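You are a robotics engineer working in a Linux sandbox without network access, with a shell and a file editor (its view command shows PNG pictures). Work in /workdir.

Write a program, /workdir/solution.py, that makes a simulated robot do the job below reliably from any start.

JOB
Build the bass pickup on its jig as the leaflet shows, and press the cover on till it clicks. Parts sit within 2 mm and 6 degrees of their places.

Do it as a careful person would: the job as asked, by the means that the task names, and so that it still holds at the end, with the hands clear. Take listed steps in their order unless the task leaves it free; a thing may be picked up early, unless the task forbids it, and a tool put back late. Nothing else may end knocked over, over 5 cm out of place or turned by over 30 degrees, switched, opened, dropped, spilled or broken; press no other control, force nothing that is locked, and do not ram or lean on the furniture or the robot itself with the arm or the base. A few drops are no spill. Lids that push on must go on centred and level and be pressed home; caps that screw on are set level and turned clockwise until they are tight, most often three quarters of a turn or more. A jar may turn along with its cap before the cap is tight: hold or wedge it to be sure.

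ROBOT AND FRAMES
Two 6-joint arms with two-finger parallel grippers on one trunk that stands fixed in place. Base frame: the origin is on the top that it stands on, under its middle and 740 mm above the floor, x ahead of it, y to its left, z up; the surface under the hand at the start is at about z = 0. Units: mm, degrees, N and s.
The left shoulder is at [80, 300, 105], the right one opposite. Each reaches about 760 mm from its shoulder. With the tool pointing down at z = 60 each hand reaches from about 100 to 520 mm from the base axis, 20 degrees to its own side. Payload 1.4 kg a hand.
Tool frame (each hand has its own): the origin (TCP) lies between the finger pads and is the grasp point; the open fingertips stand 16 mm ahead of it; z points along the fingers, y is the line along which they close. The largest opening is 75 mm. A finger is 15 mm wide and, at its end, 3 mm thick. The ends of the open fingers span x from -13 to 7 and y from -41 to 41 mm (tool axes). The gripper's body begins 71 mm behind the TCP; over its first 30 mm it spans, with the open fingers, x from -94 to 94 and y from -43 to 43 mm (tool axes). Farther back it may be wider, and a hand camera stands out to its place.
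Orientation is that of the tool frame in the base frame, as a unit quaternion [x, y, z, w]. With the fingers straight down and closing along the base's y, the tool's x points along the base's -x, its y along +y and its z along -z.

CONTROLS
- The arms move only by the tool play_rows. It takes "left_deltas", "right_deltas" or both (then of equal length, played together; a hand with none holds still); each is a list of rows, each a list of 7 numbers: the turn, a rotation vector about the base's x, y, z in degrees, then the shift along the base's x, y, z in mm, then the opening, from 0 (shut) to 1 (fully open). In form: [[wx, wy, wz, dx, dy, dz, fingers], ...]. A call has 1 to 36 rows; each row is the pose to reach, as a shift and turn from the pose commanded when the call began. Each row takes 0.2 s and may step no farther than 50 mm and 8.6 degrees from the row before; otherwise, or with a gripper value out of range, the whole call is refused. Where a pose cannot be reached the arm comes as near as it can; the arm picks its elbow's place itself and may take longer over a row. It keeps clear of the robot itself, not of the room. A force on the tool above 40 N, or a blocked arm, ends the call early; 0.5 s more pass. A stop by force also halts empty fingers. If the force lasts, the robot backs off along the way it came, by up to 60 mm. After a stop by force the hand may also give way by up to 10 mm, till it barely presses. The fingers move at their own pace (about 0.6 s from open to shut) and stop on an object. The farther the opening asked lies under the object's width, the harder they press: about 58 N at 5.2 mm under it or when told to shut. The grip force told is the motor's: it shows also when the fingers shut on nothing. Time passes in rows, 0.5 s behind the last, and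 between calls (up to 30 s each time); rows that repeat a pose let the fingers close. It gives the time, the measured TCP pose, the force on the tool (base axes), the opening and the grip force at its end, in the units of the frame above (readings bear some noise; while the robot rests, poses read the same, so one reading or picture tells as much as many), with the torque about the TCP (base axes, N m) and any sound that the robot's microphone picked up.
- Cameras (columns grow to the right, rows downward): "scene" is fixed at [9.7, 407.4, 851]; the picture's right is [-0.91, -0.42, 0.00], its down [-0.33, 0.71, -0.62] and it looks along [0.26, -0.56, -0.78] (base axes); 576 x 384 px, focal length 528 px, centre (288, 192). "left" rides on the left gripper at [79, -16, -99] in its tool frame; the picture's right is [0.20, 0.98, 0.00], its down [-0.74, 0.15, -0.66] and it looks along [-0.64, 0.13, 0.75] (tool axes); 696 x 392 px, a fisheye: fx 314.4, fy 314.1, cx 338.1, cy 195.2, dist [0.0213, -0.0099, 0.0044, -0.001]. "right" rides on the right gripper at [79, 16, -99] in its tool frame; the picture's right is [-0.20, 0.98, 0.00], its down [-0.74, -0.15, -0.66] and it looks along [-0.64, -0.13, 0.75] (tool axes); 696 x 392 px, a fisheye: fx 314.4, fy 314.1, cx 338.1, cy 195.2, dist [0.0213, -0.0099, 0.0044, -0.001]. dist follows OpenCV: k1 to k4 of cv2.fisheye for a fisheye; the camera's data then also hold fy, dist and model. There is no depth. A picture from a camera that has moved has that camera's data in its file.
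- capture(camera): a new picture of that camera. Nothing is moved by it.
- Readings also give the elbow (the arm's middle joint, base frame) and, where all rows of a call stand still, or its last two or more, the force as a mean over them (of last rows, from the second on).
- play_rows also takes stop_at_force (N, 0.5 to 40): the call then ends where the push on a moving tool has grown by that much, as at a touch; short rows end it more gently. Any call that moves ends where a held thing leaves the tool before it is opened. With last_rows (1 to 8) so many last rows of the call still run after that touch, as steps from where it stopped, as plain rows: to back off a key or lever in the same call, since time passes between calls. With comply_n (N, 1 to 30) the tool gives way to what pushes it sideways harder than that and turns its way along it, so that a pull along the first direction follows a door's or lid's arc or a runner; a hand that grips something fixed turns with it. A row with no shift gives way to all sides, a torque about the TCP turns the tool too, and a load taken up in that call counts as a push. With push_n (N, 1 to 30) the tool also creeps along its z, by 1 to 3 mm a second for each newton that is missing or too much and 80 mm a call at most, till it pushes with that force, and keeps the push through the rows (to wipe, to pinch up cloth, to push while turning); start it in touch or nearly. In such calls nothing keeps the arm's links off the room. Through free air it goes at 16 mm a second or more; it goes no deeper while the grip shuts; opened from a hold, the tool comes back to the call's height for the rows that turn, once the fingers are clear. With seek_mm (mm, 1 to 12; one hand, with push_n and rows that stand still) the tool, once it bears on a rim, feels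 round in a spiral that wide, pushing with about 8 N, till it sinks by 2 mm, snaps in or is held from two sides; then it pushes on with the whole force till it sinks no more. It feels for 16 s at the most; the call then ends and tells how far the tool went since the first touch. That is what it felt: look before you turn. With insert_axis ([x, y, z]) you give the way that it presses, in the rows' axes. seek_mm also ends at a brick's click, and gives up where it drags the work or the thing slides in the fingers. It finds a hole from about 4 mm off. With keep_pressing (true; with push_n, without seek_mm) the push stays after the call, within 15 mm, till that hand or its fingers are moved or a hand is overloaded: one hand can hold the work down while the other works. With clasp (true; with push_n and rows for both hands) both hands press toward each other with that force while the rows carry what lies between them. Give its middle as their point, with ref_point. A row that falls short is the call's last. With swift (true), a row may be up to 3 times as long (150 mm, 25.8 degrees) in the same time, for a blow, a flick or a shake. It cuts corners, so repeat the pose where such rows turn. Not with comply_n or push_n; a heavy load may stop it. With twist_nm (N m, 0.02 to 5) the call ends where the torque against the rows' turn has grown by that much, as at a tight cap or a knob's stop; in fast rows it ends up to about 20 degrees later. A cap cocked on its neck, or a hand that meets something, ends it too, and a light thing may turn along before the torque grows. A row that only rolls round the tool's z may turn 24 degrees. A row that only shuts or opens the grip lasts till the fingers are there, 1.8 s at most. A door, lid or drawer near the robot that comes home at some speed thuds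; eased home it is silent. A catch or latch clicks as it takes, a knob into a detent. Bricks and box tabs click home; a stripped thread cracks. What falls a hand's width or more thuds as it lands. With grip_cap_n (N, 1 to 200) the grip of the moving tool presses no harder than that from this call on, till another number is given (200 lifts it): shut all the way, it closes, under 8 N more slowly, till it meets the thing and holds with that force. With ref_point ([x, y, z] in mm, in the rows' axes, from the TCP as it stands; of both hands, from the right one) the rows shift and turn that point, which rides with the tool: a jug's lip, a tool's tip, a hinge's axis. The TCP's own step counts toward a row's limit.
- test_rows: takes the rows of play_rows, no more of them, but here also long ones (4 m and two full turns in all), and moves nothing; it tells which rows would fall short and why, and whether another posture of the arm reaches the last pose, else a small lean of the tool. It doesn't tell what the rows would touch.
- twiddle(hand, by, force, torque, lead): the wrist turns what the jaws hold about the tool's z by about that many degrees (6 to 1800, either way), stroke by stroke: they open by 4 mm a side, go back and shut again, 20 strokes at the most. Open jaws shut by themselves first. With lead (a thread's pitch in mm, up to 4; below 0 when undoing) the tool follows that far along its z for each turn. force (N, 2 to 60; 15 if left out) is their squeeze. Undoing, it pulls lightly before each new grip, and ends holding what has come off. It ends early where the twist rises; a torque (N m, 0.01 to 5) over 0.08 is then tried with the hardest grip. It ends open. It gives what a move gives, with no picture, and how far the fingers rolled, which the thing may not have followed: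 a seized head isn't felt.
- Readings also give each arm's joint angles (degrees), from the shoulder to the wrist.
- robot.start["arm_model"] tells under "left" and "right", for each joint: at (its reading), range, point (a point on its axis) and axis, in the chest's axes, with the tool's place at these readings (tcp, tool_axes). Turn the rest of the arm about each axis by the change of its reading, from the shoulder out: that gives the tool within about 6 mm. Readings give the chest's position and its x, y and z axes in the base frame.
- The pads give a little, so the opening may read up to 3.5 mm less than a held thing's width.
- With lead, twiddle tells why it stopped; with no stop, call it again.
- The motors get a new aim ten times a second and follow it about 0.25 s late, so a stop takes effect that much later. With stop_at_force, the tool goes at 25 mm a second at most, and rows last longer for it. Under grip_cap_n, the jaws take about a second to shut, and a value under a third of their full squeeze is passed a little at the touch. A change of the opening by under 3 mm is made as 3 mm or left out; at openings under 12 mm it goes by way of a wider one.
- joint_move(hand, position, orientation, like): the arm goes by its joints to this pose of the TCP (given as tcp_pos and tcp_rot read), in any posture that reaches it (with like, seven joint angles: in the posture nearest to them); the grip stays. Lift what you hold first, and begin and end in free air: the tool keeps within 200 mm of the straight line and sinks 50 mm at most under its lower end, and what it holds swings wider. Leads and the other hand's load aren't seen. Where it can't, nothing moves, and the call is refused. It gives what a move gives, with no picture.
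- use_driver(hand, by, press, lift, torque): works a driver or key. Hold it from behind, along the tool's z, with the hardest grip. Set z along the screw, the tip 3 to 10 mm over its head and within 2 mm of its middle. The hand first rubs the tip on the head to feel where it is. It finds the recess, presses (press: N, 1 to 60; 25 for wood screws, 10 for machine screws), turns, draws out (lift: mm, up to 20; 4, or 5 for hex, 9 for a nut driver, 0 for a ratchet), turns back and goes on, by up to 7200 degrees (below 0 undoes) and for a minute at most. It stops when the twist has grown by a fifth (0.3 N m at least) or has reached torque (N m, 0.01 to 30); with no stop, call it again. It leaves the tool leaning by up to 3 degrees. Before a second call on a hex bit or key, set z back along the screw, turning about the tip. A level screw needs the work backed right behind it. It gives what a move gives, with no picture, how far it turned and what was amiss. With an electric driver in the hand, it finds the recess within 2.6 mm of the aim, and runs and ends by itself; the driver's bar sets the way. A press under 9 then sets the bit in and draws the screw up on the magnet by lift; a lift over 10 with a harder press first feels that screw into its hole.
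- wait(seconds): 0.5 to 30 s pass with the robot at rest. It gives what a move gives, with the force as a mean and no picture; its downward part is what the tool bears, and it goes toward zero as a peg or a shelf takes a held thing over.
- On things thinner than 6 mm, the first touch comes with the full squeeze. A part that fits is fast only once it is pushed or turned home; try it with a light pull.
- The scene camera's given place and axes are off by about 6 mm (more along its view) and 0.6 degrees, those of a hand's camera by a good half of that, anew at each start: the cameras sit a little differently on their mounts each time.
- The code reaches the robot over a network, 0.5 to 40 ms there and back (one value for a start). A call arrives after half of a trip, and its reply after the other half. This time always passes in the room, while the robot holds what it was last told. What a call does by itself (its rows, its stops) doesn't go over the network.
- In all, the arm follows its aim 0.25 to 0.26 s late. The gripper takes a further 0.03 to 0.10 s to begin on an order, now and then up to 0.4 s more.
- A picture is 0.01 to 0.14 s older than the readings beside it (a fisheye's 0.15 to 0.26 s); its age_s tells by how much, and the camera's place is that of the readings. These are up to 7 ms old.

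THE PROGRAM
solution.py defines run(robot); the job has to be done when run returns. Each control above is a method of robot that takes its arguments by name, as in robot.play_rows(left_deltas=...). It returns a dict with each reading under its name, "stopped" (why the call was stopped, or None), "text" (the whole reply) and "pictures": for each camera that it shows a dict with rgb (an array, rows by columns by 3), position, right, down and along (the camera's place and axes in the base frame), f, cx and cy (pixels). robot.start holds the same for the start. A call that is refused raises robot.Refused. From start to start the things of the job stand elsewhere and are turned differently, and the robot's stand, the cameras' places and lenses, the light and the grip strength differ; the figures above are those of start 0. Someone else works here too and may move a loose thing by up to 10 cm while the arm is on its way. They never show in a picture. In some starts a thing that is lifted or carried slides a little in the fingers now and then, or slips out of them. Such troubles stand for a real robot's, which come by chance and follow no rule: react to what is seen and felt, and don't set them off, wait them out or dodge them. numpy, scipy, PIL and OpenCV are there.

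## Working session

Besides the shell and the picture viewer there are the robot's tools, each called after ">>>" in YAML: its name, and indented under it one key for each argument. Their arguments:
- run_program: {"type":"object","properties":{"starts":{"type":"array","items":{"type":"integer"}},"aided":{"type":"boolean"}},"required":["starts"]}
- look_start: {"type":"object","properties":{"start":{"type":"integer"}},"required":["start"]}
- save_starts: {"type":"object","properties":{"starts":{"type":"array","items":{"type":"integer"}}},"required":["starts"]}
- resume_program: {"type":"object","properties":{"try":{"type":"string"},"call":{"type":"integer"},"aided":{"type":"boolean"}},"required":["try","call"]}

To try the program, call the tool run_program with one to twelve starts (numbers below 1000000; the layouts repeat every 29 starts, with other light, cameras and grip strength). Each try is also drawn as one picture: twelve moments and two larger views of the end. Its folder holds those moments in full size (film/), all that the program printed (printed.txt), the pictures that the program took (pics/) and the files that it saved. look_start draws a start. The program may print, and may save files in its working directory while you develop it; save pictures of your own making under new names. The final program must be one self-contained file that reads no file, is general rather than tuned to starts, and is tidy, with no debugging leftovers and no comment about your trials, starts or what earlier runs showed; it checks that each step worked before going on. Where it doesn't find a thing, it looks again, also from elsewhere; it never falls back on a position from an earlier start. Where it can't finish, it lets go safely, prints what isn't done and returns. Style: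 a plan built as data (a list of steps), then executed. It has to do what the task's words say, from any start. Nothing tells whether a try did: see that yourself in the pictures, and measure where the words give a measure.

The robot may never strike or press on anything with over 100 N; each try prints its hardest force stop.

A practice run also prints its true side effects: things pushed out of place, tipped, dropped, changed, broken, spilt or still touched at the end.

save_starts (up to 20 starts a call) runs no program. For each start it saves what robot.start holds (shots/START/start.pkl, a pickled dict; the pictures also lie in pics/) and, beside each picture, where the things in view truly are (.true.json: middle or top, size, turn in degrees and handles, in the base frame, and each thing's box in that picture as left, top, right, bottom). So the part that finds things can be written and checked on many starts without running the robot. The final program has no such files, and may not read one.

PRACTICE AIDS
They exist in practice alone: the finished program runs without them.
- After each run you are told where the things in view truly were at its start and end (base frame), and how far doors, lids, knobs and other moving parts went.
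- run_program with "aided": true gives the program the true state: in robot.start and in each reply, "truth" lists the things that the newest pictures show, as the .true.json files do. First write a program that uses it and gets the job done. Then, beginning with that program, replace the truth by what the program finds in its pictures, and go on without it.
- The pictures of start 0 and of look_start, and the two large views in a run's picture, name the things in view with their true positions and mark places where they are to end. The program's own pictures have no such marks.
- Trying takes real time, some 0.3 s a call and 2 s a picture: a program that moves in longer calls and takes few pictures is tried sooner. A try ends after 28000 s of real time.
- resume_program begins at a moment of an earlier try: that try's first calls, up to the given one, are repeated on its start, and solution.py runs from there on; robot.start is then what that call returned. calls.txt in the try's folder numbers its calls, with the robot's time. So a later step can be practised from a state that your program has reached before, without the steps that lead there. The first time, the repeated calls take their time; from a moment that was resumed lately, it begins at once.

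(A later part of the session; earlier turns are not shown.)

View /workdir/tmp/a.png

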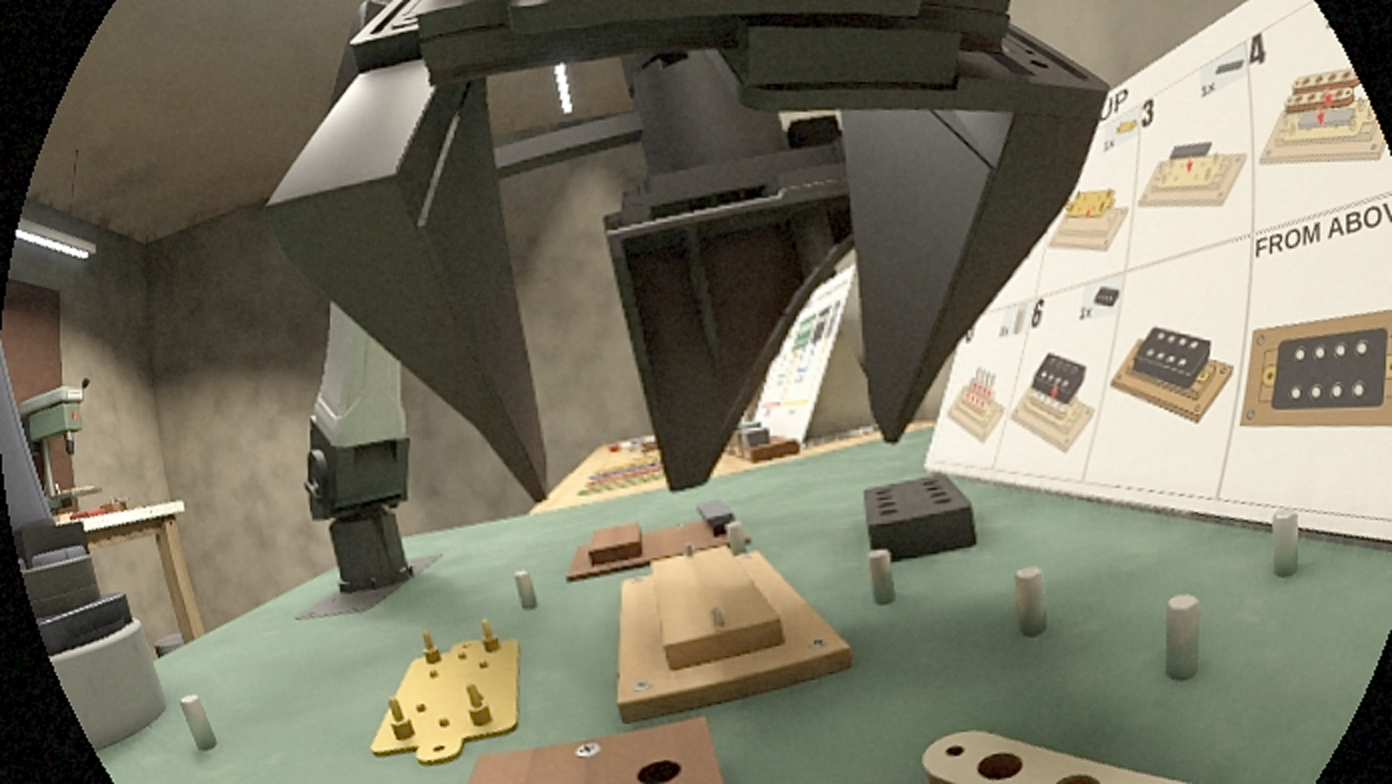

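```bash
cd /workdir; ls; ls dev tmp runs; wc -l dev/*.py; cat solution.py
```

```text
dev
pics
runs
shots
solution.py
start0
tmp
dev:
__pycache__
ba.py
crop.py
ex.py
fing.py
geo.py
kin.py
logs.py
models.py
mont.py
shp.py

runs:
002_start1
004_start3
005_start3
006_start3
006_start32
006_start61
007_start3

tmp:
a.png
a.py
b.png
b.py
ba3.pkl
c.png
c.py
cams.pkl
m.py
m0.png
m1.png
m2.png
s0.png
t.py
   82 dev/ba.py
   16 dev/crop.py
   32 dev/ex.py
   47 dev/fing.py
   73 dev/geo.py
   46 dev/kin.py
   10 dev/logs.py
   57 dev/models.py
   13 dev/mont.py
  217 dev/shp.py
  593 total
import sys; sys.path.insert(0,'/workdir/dev')
from ex import *
def run(robot):
    e=Ex(robot); h='left'; k=e.kin[h]
    rng=np.random.default_rng(1)
    def rows_to(qs,g):
        p0,R0=e.cmd[h]; rows=[]
        for q in qs:
            p,R=k.fk(q); rows.append([*map(float,np.degrees(Rot.from_matrix(R@R0.T).as_rotvec())),*map(float,p-p0),g])
        e.cmd[h]=(p,R); return e.call('play_rows',left_deltas=rows)
    def qerr(tag):
        p,R=e.read(h); q,_=k.ik(p,R); qc,_=k.ik(*e.cmd[h]); print('Q',tag,q-qc,p-e.cmd[h][0])
    e.rep=lambda *a:None
    try:
        e.jm(h,[330,250,100],ori(-30,0)); e.go(h,[320,60,70],ori(-90,0),hold=2); qerr('start')
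        q0,_=k.ik(*e.cmd[h])
        # slow ramps in all joints together
        for s in (1,-1,1,-1):
            q=k.ik(*e.cmd[h])[0]
            rows_to([q+s*2*i/6 for i in range(1,7)]+[q+s*2],1); qerr(f'ramp{s}')
        for i in range(16):
            rows_to([k.ik(*e.cmd[h])[0]+.08]*2,1); qerr('small')
        for trial in range(9):
            tgt=q0+rng.uniform(-1,1,6); n=(8,14,24)[trial%3]
            rows_to([tgt+(-1)**i*.7*(1-i/n) for i in range(n+1) for _ in range(1)]+[tgt],1); qerr(f'dither{n}')
        for trial in range(4):
            tgt=q0+rng.uniform(-1,1,6); n=12
            rows_to([tgt+(-1)**i*.6*(1-i/n) for i in range(n+1) for _ in range(2)]+[tgt],1); qerr(f'slowdither')
        r=e.call('wait',seconds=3); qerr('wait')
        e.go(h,[300,180,50],ori(-60,0),g=0); e.go(h,[255,100,40],hold=2);  e.go(h,[275,100,22],hold=2); e.cap(h)
        for z in (20,18,17,16,15,14,12,10,8,6,4,10,16,20):
            r=e.go(h,[275,100,z],hold=3); e.cap(h); print('Z',z,e.read(h)[0],r['left_mean force'],r['stopped'])
        e.go(h,[275,100,30],hold=2)
        r=e.go(h,[275,100,0],step=2,hold=0,stop_at_force=4); print(r['text'][:330],r['stopped'])
        r=e.call('play_rows',left_deltas=[[0,0,0,0,0,0,0]]*3); print(e.read(h)[0],r['left_mean force'])
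        r=e.call('play_rows',left_deltas=[[0,0,0,0,0,20,0]]*3); print(e.read(h)[0],r['left_mean force'])
        e.jm(h,[330,20,90],ori(0,0)); e.go(h,[330,20,90],g=1,hold=3)
        e.jm('right',[330,-170,110],ori(70,-35)); e.go('right',[330,-90,100],ori(90,-50),hold=2); e.cap('right');e.cap('scene')
    finally: e.save()
```

```bash
cd /workdir; cat dev/kin.py dev/ex.py dev/geo.py dev/logs.py
```

```text
import numpy as np, pickle
from scipy.spatial.transform import Rotation as Rot
DOWN=Rot.from_quat([0,1,0,0])
def ori(yaw=0,pitch=0):
    return (Rot.from_euler('z',yaw,degrees=True)*Rot.from_euler('y',pitch,degrees=True)*DOWN).as_matrix()
def rv(v):
    v=np.asarray(v,float); a=np.linalg.norm(v)
    if a<1e-12: return np.eye(3)
    k=v/a; K=np.array([[0,-k[2],k[1]],[k[2],0,-k[0]],[-k[1],k[0],0]])
    return np.eye(3)+np.sin(a)*K+(1-np.cos(a))*K@K
class Kin:
    def __init__(s,start,h):
        m=start['arm_model'][h]; idx=[0,1,3,4,5,6]; c=np.array(start['chest position'])
        s.at=np.array(m['at'])[idx]; s.rng=np.array(m['range'])[idx]
        s.pt=np.array(m['point'])[idx]+c; s.ax=np.array(m['axis'])[idx]; s.ax/=np.linalg.norm(s.ax,axis=1)[:,None]
        s.tcp=np.array(m['tcp'])+c; s.R0=Rot.from_matrix(np.array(m['tool_axes']).T).as_matrix()
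    def fk(s,q,full=False):
        R=np.eye(3);t=np.zeros(3);P=[];A=[]
        for i in range(6):
            P.append(R@s.pt[i]+t);A.append(R@s.ax[i])
            Ri=rv(s.ax[i]*np.radians(q[i]-s.at[i]))
            t=t+R@(s.pt[i]-Ri@s.pt[i]);R=R@Ri
        p=R@s.tcp+t;Rt=R@s.R0
        if full: return p,Rt,np.array(P),np.array(A)
        return p,Rt
    def ik(s,p,R,q0=None):
        q=np.array(s.at if q0 is None else q0,float)
        for it in range(60):
            pc,Rc,P,A=s.fk(q,True)
            e=np.r_[p-pc,200*Rot.from_matrix(R@Rc.T).as_rotvec()]
            if np.linalg.norm(e)<0.02: return q,True
            J=np.vstack([np.cross(A,pc-P).T,200*A.T])
            d=np.degrees(np.linalg.solve(J.T@J+10*np.eye(6),J.T@e))
            q=q+d*min(1,20/np.abs(d).max())
        return q,False
if __name__=='__main__':
    d=pickle.load(open('shots/3/start.pkl','rb'))
    k=Kin(d,'left')
    print(k.fk(k.at),d['left_tcp_pos'],d['left_tcp_rot'])
    np.set_printoptions(precision=1,suppress=True,linewidth=150)
    for pitch in [0,-20,20,40]:
      for z in [10,80,150,220]:
        print('pitch',pitch,'z',z)
        for r in [100,150,200,300,400,500,550,600]:
            q,ok=k.ik(np.array([60+r,300,z]),ori(0,pitch))
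            print('   ',r,q,ok, '' if np.all((q>k.rng[:,0])&(q<k.rng[:,1])) else 'LIMIT')
import numpy as np, pickle, time
from kin import *
np.set_printoptions(precision=2,suppress=True,linewidth=170)
class Ex:
    def __init__(s,robot):
        s.r=robot; s.kin={h:Kin(robot.start,h) for h in ('left','right')}
        s.last=robot.start; s.log=[]; s.cmd={}; s.g={'left':1.0,'right':1.0}
        for h in s.kin: s.cmd[h]=s.read(h)
    def read(s,h): return np.array(s.last[h+'_tcp_pos']),Rot.from_quat(s.last[h+'_tcp_rot']).as_matrix()
    def call(s,name,**kw):
        r=getattr(s.r,name)(**kw)
        if 'left_tcp_pos' in r: s.last=r
        s.log.append((name,kw,r,{h:(c[0].copy(),c[1].copy()) for h,c in s.cmd.items()}))
        return r
    def rep(s,h,tag=''):
        p,R=s.read(h); c=s.cmd[h]; r=s.last
        print(len(s.log),tag,'t',r['time'],'p',p,'err',p-c[0],np.degrees(Rot.from_matrix(R@c[1].T).as_rotvec()),'F',r[h+'_ft_force'],'w',r[h+'_grip_width'],r[h+'_gripper_force'],r['stopped'],list(r.get('pictures',{})))
    def jm(s,h,p,R):
        r=s.call('joint_move',hand=h,position=list(map(float,p)),orientation=Rot.from_matrix(R).as_quat().tolist())
        s.cmd[h]=(np.array(p,float),R); s.rep(h,'jm')
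    def go(s,h,p,R=None,g=None,step=35,hold=1,**kw):
        p0,R0=s.cmd[h]; p=np.array(p,float); R=R0 if R is None else R
        if g is not None: s.g[h]=g
        w=np.degrees(Rot.from_matrix(R@R0.T).as_rotvec()); d=p-p0
        n=int(max(1,np.ceil(np.linalg.norm(d)/step),np.ceil(np.linalg.norm(w)/8)))
        rows=[[*map(float,w*k/n),*map(float,d*k/n),s.g[h]] for k in range(1,n+1)]
        rows+= [rows[-1]]*hold
        s.cmd[h]=(p,R)
        r=s.call('play_rows',**{h+'_deltas':rows},**kw); s.rep(h,'go'); return r
    def cap(s,c):
        r=s.call('capture',camera=c); return r
    def save(s): pickle.dump(s.log,open('log.pkl','wb'))
import numpy as np, cv2
from scipy.spatial.transform import Rotation

def rot(v):
    """Rotation matrix of a rotation vector in radians."""
    return cv2.Rodrigues(np.asarray(v, float).reshape(3))[0]

def rotvec(R):
    return Rotation.from_matrix(R[:3, :3]).as_rotvec()

def pose(R=np.eye(3), p=(0, 0, 0)):
    T = np.eye(4)
    T[:3, :3], T[:3, 3] = R, p
    return T

def flat(x=0., y=0., z=0., yaw=0.):
    """Level pose, yaw in degrees."""
    return pose(rot([0, 0, np.radians(yaw)]), (x, y, z))

def inv(T):
    return pose(T[:3, :3].T, -T[:3, :3].T @ T[:3, 3])

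def apply(T, P):
    return np.asarray(P, float) @ T[:3, :3].T + T[:3, 3]

def step_of(v):
    return pose(rot(v[:3]), v[3:6])

def twist_of(T):
    return np.r_[rotvec(T), T[:3, 3]]

def unit(v):
    v = np.asarray(v, float)
    return v / (np.linalg.norm(v, axis=-1, keepdims=True) + 1e-12)

class View:
    def __init__(self, pic):
        self.rgb = np.ascontiguousarray(pic["rgb"], dtype=np.float32)
        self.h, self.w = self.rgb.shape[:2]
        self.f = np.array([pic["f"], pic.get("fy", pic["f"])])
        self.c = np.array([pic["cx"], pic["cy"]]) - 0.5
        self.dist = np.array(pic["dist"]) if pic.get("model") == "fisheye" else None
        axes = np.array([pic["right"], pic["down"], pic["along"]], float).T
        self.given = pose(Rotation.from_matrix(axes).as_matrix(), pic["position"])
        self.T = self.given.copy()

    def pixels(self, P):
        """Pixels of points given in the camera's frame."""
        if self.dist is None:
            return P[..., :2] / np.maximum(P[..., 2:], 1e-3) * self.f + self.c
        r = np.hypot(P[..., 0], P[..., 1]) + 1e-9
        a = np.minimum(np.arctan2(r, P[..., 2]), 1.5)
        k, s = self.dist, a * a
        d = a * (1 + s * (k[0] + s * (k[1] + s * (k[2] + s * k[3]))))
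        return P[..., :2] * (d / r)[..., None] * self.f + self.c

    def rays(self, uv):
        m = (np.asarray(uv, float) - self.c) / self.f
        if self.dist is None:
            return unit(np.concatenate([m, np.ones_like(m[..., :1])], -1))
        d = np.linalg.norm(m, axis=-1, keepdims=True) + 1e-9
        a, k = d, self.dist
        for _ in range(5):
            s = a * a
            a = d / (1 + s * (k[0] + s * (k[1] + s * (k[2] + s * k[3]))))
        return np.concatenate([m / d * np.sin(a), np.cos(a)], -1)

    def project(self, P):
        return self.pixels(apply(inv(self.T), P))

    def on_plane(self, uv, z):
        d = self.rays(uv) @ self.T[:3, :3].T
        return self.T[:3, 3] + d * ((z - self.T[2, 3]) / np.minimum(d[..., 2:], -1e-3))
import pickle,glob,numpy as np
def load(run,start=None):
    d=glob.glob(f'/workdir/runs/{run:03d}_start{start if start is not None else "*"}')[0]
    return pickle.load(open(d+'/log.pkl','rb'))
def pics(log):
    out=[];last=None
    for n,kw,r,cmd in log:
        if 'left_tcp_pos' in r: last=r
        for c,p in r.get('pictures',{}).items(): out.append((c,p,last,cmd))
    return out
```

```bash
cd /workdir; cat dev/shp.py dev/models.py
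```

```text
from geo import *
ANY, LIGHT, DARK, WARM = 0, 1, 2, 3   # what is known of an edge: inside lighter, darker, or less green

def rounded(lx, ly, r, n, centre=(0, 0)):
    """Points and outward normals round a rectangle with round corners; n = points on (long side, short side, corner)."""
    P, N = [], []
    for k, (sx, sy) in enumerate(((1, 1), (-1, 1), (-1, -1), (1, -1))):
        c = np.array([sx * (lx / 2 - r), sy * (ly / 2 - r)])
        for a in (k + (np.arange(n[2]) + .5) / max(n[2], 1)) * np.pi / 2:
            N.append([np.cos(a), np.sin(a)])
            P.append(c + r * np.array(N[-1]))
        out = np.array([np.cos((k + 1) * np.pi / 2), np.sin((k + 1) * np.pi / 2)])
        end = c * ((-1, 1) if k % 2 == 0 else (1, -1))
        for t in (np.arange(n[k % 2]) + .5) / max(n[k % 2], 1):
            P.append(c + t * (end - c) + r * out)
            N.append(out)
    return np.array(P) + centre, np.array(N)

class Shape:
    def __init__(self):
        self.parts, self.solids, self.posts = [], [], []

    def edge(self, P, N, z, kind, facing=None, weight=1., tag=0):
        """A level edge; facing: 1 where its wall faces the camera, -1 where it faces away."""
        n = len(P)
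        self.parts.append(np.c_[P, np.full(n, z), N, np.zeros(n), np.full(n, kind), np.full(n, facing or 0), np.full(n, weight), np.full(n, tag)])

    def solid(self, lx, ly, r, z0, z1, centre=(0, 0)):
        a = np.arange(16) * np.pi / 8 if r > .6 else np.arange(4) * np.pi / 2
        n = np.c_[np.cos(a), np.sin(a), 0 * a]
        d = np.abs(n[:, :2]) @ [lx / 2 - r, ly / 2 - r] + r + n[:, :2] @ centre
        self.solids.append(np.vstack([np.c_[n, d], [0, 0, 1, z1], [0, 0, -1, -z0]]))

    def block(self, lx, ly, r, z0, z1, n, near=LIGHT, far=ANY, foot=DARK, centre=(0, 0), wfoot=.5):
        P, N = rounded(lx, ly, r, n, centre)
        for z, kind, facing, w in ((z1, near, 1, 1), (z1, far, -1, 1), (z0, foot, 1, wfoot)):
            if kind is not None:
                self.edge(P, N, z, kind, facing, w)
        self.solid(lx, ly, r, z0, z1, centre)

    def ring(self, x, y, z, r, kind, n=12, weight=1.):
        self.edge(*rounded(2 * r, 2 * r, r, (0, 0, n // 4), (x, y)), z, kind, weight=weight)

    def post(self, x, y, r, z0, z1, kind, n, weight=1.):
        self.solid(2 * r, 2 * r, r * .999, z0, z1, (x, y))
        if n:
            self.posts += [(x, y, r, z, kind, weight) for z in z0 + (np.arange(n) + .5) / n * (z1 - z0)]

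    def done(self):
        self.table = np.vstack(self.parts)
        self.posts = np.array(self.posts).reshape(-1, 6)
        return self

    def outline(self, eye):
        """Edge points, their directions, outward directions, kinds and weights, and which of them face the eye."""
        t = self.table
        P, out, kind, w = t[:, :3], t[:, 3:6], t[:, 6], t[:, 8]
        along = np.c_[-out[:, 1], out[:, 0], 0 * w]
        side = np.sum(unit(eye - P) * out, 1)
        ok = (t[:, 7] == 0) | (t[:, 7] * side > 0)
        ok &= (t[:, 7] <= 0) | (side > .12)
        if len(self.posts):
            q = np.repeat(self.posts, 2, 0)
            d = eye[:2] - q[:, :2]
            dist = np.linalg.norm(d, axis=1)
            a = np.arctan2(d[:, 1], d[:, 0]) + np.tile([1, -1], len(q) // 2) * np.arccos(np.minimum(q[:, 2] / dist, 1))
            o = np.c_[np.cos(a), np.sin(a), 0 * a]
            P = np.vstack([P, np.c_[q[:, :2], q[:, 3]] + o * q[:, 2:3]])
            along = np.vstack([along, np.tile([0, 0, 1], (len(q), 1))])
            out, kind, w = np.vstack([out, o]), np.r_[kind, q[:, 4]], np.r_[w, q[:, 5]]
            ok = np.r_[ok, dist > 5 * q[:, 2]]
        return P, along, out, kind.astype(int), w, ok

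def hidden(P, eye, solids, grow):
    """Which points lie behind one of the convex solids, each grown by a margin."""
    hit = np.zeros(len(P), bool)
    D = eye - P
    for s in solids:
        gap = s[:, 3] + grow - P @ s[:, :3].T
        rate = D @ s[:, :3].T
        t = gap / np.where(np.abs(rate) < 1e-9, 1e-9, rate)
        enter = np.where(rate < 0, t, 0).max(1)
        leave = np.where(rate >= 0, t, 1).min(1)
        hit |= enter < leave
    return hit

def moved(solids, T):
    out = []
    for s in solids:
        n = s[:, :3] @ T[:3, :3].T
        out.append(np.c_[n, s[:, 3] + n @ T[:3, 3]])
    return out

def prepare(view):
    im = view.rgb
    lum = im.mean(2)
    warm = 130 * np.log((im[..., 0] + 6) / (im[..., 1] + 6))
    view.feat = np.dstack([im, warm]).astype(np.float32)
    view.grad = {}
    view.lum, view.warm = lum, warm

def gradients(view, sigma):
    if sigma not in view.grad:
        chans = np.dstack([60 * np.log(view.lum + 12), view.warm * .6]).astype(np.float32)
        b = cv2.GaussianBlur(chans, (0, 0), sigma)
        s = np.hypot(sigma, .9) * 2.5 / 8
        view.grad[sigma] = np.dstack([cv2.Sobel(b, -1, 1, 0) * s, cv2.Sobel(b, -1, 0, 1) * s])
    return view.grad[sigma]

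class Seen:
    """The edge points of some shapes that a camera can see, in the frame of the whole."""
    def __init__(self, view, C, members, blockers=()):
        eye = inv(C)[:3, 3]
        rows = []
        own = [moved(s.solids, T) for s, T in members]
        foreign = [s for s in moved(blockers, inv(C))]
        for i, (s, T) in enumerate(members):
            P, along, out, kind, w, ok = s.outline(apply(inv(T), eye))
            P, along, out = apply(T, P), along @ T[:3, :3].T, out @ T[:3, :3].T
            idx = np.nonzero(ok)[0]
            uv = view.pixels(apply(C, P[idx]))
            idx = idx[(uv[:, 0] > 5) & (uv[:, 1] > 5) & (uv[:, 0] < view.w - 6) & (uv[:, 1] < view.h - 6) & (np.linalg.norm((uv - view.c) / view.f, axis=1) < 1.08)]
            idx = idx[~hidden(P[idx], eye, own[i], -.15)]
            lifted = P[idx] + 3 * unit(eye - P[idx])
            idx = idx[~hidden(lifted, eye, [x for j, o in enumerate(own) if j != i for x in o] + foreign, .8)]
            rows.append(np.c_[P[idx], along[idx], out[idx], kind[idx], w[idx], np.full(len(idx), i), idx])
        t = np.vstack(rows)
        self.P, self.along, self.out = t[:, :3], t[:, 3:6], t[:, 6:9]
        self.kind, self.w, self.member, self.index = t[:, 9].astype(int), t[:, 10], t[:, 11].astype(int), t[:, 12].astype(int)

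    def image(self, view, C):
        uv = view.pixels(apply(C, self.P))
        t = unit(view.pixels(apply(C, self.P + .2 * self.along)) - uv)
        n = np.c_[-t[:, 1], t[:, 0]]
        o = view.pixels(apply(C, self.P + .2 * self.out)) - uv
        return uv, n * np.where(np.sum(n * o, 1) < 0, -1, 1)[:, None]

def scores(view, seen, Cs, sigma, most=160):
    """How well the picture's edges agree with each of the poses Cs."""
    g = gradients(view, sigma)
    pick = np.linspace(0, len(seen.P) - 1, min(most, len(seen.P))).astype(int)
    P, kind, w = seen.P[pick], seen.kind[pick], seen.w[pick]
    n = seen.image(view, Cs[len(Cs) // 2])[1][pick].astype(np.float32)
    Pc = (np.einsum('kij,nj->kni', Cs[:, :3, :3], P) + Cs[:, None, :3, 3]).astype(np.float32)
    uv = view.pixels(Pc).astype(np.float32)
    v = cv2.remap(g, uv[..., 0], uv[..., 1], cv2.INTER_LINEAR)
    dl = v[..., 0] * n[:, 0] + v[..., 2] * n[:, 1]
    dw = v[..., 1] * n[:, 0] + v[..., 3] * n[:, 1]
    r = np.where(kind == ANY, dl * dl + dw * dw, np.where(kind == WARM, np.minimum(dw, 0) ** 2 * 2, np.maximum(dl * np.where(kind == LIGHT, -1, 1), 0) ** 2))
    return (r / ((v * v).sum(-1) + 12 ** 2)) @ w / w.sum()

STEP = .5
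def measure(view, uv, n, kind, reach):
    """Offset along each normal to the best edge within reach, and that edge's strength."""
    k = int(np.ceil(reach / STEP)) + 5
    s = np.arange(-k, k + 1) * STEP
    t = np.c_[n[:, 1], -n[:, 0]]
    prof = 0
    for side in (-.7, .7):
        q = (uv[:, None] + side * t[:, None] + s[None, :, None] * n[:, None]).astype(np.float32)
        prof = prof + cv2.remap(view.feat, q[..., 0], q[..., 1], cv2.INTER_CUBIC) / 2
    x = np.arange(-4, 5) * STEP
    kern = x * np.exp(-x * x / (2 * .7 ** 2))
    kern /= np.sum(kern * x)
    d = sum(kern[i] * prof[:, i:prof.shape[1] - 8 + i] for i in range(9))
    s = s[4:-4]
    dl = d[..., :3].mean(-1)
    mag = np.sqrt((d[..., :3] ** 2).mean(-1))
    K = kind[:, None]
    r = np.where(K == ANY, mag, np.where(K == LIGHT, -dl, np.where(K == DARK, dl, -d[..., 3])))
    peak = (r[:, 1:-1] >= r[:, :-2]) & (r[:, 1:-1] > r[:, 2:])
    i = np.argmax(np.where(peak, np.sqrt(np.maximum(r[:, 1:-1], 0)) * np.exp(-.7 * (s[1:-1] / reach) ** 2), -1), 1) + 1
    j = np.arange(len(uv))
    a, b, c = r[j, i - 1], r[j, i], r[j, i + 1]
    off = s[i] + STEP * np.clip(.5 * (a - c) / np.minimum(a - 2 * b + c, -1e-6), -1, 1)
    return off, np.where(peak[j, i - 1], np.maximum(b, 0), 0)

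def jacobian(view, C, P, n):
    """Change of each point's place along its normal with a twist of the body in its own frame."""
    Pc = apply(C, P)
    uv = view.pixels(Pc)
    g = np.stack([np.sum((view.pixels(Pc + .01 * e) - uv) * n, 1) / .01 for e in C[:3, :3].T], 1)
    return np.c_[np.cross(P, g), g]

def refine(view, C, members, blockers=(), reaches=(4, 3, 2, 1.5, 1.5), prior=None):
    C0 = C
    for it, reach in enumerate(reaches):
        if it in (0, 2): seen = Seen(view, C, members, blockers)
        if len(seen.P) < 8: return None
        uv, n = seen.image(view, C)
        off, strength = measure(view, uv, n, seen.kind, reach)
        base = seen.w * strength ** 2 / (strength ** 2 + 3 ** 2)
        J = jacobian(view, C, seen.P, n)
        W = np.diag(1 / np.array([.3] * 3 + [50] * 3) ** 2) if prior is None else prior
        e0 = twist_of(inv(C0) @ C)
        x = np.zeros(6)
        for _ in range(6):
            res = off - J @ x
            w = base / (1 + (res / (reach * .3)) ** 2) / .6 ** 2
            H = J.T @ (J * w[:, None])
            x = np.linalg.solve(H + W, J.T @ (w * off) - W @ e0)
        C = C @ step_of(x)
    good = (np.abs(res) < .8) & (strength > 1.5)
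    return dict(C=C, H=H, good=good, seen=seen, res=res, uv=uv + off[:, None] * n, n=n, base=base, share=(good * seen.w).sum() / seen.w.sum())

def draw(view, fits, path=None, scale=2, box=None):
    im = cv2.resize(view.rgb.astype(np.uint8), None, fx=scale, fy=scale, interpolation=cv2.INTER_CUBIC)
    for f in fits:
        if f is None: continue
        uv = view.pixels(apply(f['C'], f['seen'].P))
        for p, g in zip(uv, f['good']):
            cv2.circle(im, tuple(int(x) for x in ((p + .5) * scale - .5) * 8), 9, (0, 255, 255) if g else (255, 0, 0), -1, cv2.LINE_AA, 3)
    if box is not None:
        x, y, w, h = [int(b * scale) for b in box]; im = im[max(y,0):y + h, max(x,0):x + w]
    if view.dist is not None: im = im[::-1, ::-1]
    if path: cv2.imwrite(path, im[..., ::-1])
    return im
from shp import *
from scipy.spatial import ConvexHull
DIM=dict(
 jig=dict(lx=156,ly=78,h=9,px=128,py=43,ph=19,pin=58,pr=1.7,pinh=26,sx=70,sy=31,sr=3.4),
 plate=dict(lx=102,ly=55,r=4,t=1.6,el=128,ew=15,er=6,hx=58,hr=2.1,px=41,py=14.5,pr=3.4,ph=7.6,qr=1.7,qh=17),
 coil=dict(lx=95,ly=19,h=12,a=9.5,b=28.5,r=5,e=41,er=2.1),
 cover=dict(lx=102,ly=55,r=4,h=22,a=9.5,b=28.5,y=14.5,hr=5),
 bar=dict(lx=70,ly=19,h=6),
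 pole=dict(r=4.75,h=22),
 rack=dict(lx=142,ly=62,h=18,a=16,b=48,y=17,hr=5.2,sx=64,sr=3.3),
 stand=dict(lx=125,ly=100,h=5,sx=0,sy=43,sr=3.3,bx=-32,blx=40,bly=76,bh=17),
)
class D(dict): __getattr__=dict.__getitem__
def make(name,d):
    d=D(d); s=Shape(); Q=[(i,j) for i in (-1,1) for j in (-1,1)]
    if name=='jig':
        s.block(d.lx,d.ly,0,0,d.h,(30,15,0),LIGHT,WARM,None)
        s.block(d.px,d.py,0,d.h,d.ph,(25,9,0),LIGHT,None,DARK)
        for i,j in Q: s.ring(i*d.sx,j*d.sy,d.h,d.sr,ANY,8)
        for i in (-1,1): s.post(i*d.pin,0,d.pr,d.ph,d.pinh,ANY,3)
    if name=='plate':
        P,N=rounded(d.lx,d.ly,d.r,(30,16,3)); k=np.abs(rounded(102,55,4,(30,16,3))[0][:,1])>9
        s.edge(P[k],N[k],d.t,LIGHT,1); s.edge(P[k],N[k],d.t,ANY,-1); s.solid(d.lx,d.ly,d.r,0,d.t)
        P,N=rounded(d.el,d.ew,d.er,(50,1,4)); k=np.abs(rounded(128,15,6,(50,1,4))[0][:,0])>53
        s.edge(P[k],N[k],d.t,LIGHT,1); s.edge(P[k],N[k],d.t,ANY,-1); s.solid(d.el,d.ew,d.er,0,d.t)
        for i in (-1,1): s.ring(i*d.hx,0,d.t,d.hr,DARK,8)
        for i,j in Q:
            s.block(2*d.pr,2*d.pr,d.pr,d.t,d.ph,(0,0,3),LIGHT,None,DARK,(i*d.px,j*d.py))
            s.post(i*d.px,j*d.py,d.pr,d.t,d.ph,DARK,2,.5); s.post(i*d.px,j*d.py,d.qr,d.ph,d.qh,ANY,3,.5)
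    if name=='coil':
        s.block(d.lx,d.ly,d.ly/2,0,d.h,(24,0,5),LIGHT,LIGHT,None)
        for i in (-1,1):
            s.ring(i*d.a,0,d.h,d.r,DARK); s.ring(i*d.b,0,d.h,d.r,DARK); s.ring(i*d.e,0,d.h,d.er,DARK,8)
    if name=='cover':
        s.block(d.lx,d.ly,d.r,0,d.h,(28,14,3),LIGHT,DARK,DARK)
        for i,j in Q: s.ring(i*d.a,j*d.y,d.h,d.hr,DARK); s.ring(i*d.b,j*d.y,d.h,d.hr,DARK)
    if name=='bar': s.block(d.lx,d.ly,0,0,d.h,(24,7,0),LIGHT,ANY,None)
    if name=='pole':
        s.block(2*d.r,2*d.r,d.r,0,d.h,(0,0,4),LIGHT,WARM,WARM); s.post(0,0,d.r,0,d.h,WARM,8)
    if name=='rack':
        s.block(d.lx,d.ly,0,0,d.h,(28,12,0),LIGHT,WARM,None)
        for i,j in Q: s.ring(i*d.a,j*d.y,d.h,d.hr,DARK); s.ring(i*d.b,j*d.y,d.h,d.hr,DARK)
        for i in (-1,1): s.ring(i*d.sx,0,d.h,d.sr,LIGHT,8)
    if name=='stand':
        s.block(d.lx,d.ly,0,0,d.h,(24,20,0),LIGHT,WARM,None)
        s.block(d.blx,d.bly,0,d.h,d.bh,(8,14,0),LIGHT,None,DARK,(d.bx,0))
        for i in (-1,1): s.ring(d.sx,i*d.sy,d.h,d.sr,LIGHT,8)
    return s.done()
def hull(V):
    e=ConvexHull(V).equations; e=np.unique(e.round(4),axis=0); return np.c_[e[:,:3],-e[:,3]]
def hand_solids(width):
    out=[]
    for s in (-1,1):
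        V=[(x,s*(width/2+y),z) for x,y,z in [(4,-2,19),(-8,-2,19),(4,6,19),(-8,6,19),(22,-2,-55),(-24,-2,-55),(22,34,-55),(-24,34,-55),(22,34,-70),(-24,34,-70),(22,-2,-70),(-24,-2,-70)]]
        out.append(hull(np.array(V,float)))
    out.append(hull(np.array([(x,y,z) for x in(-20,20) for y in (-60,60) for z in (-68,-100)],float)))
    return out
```

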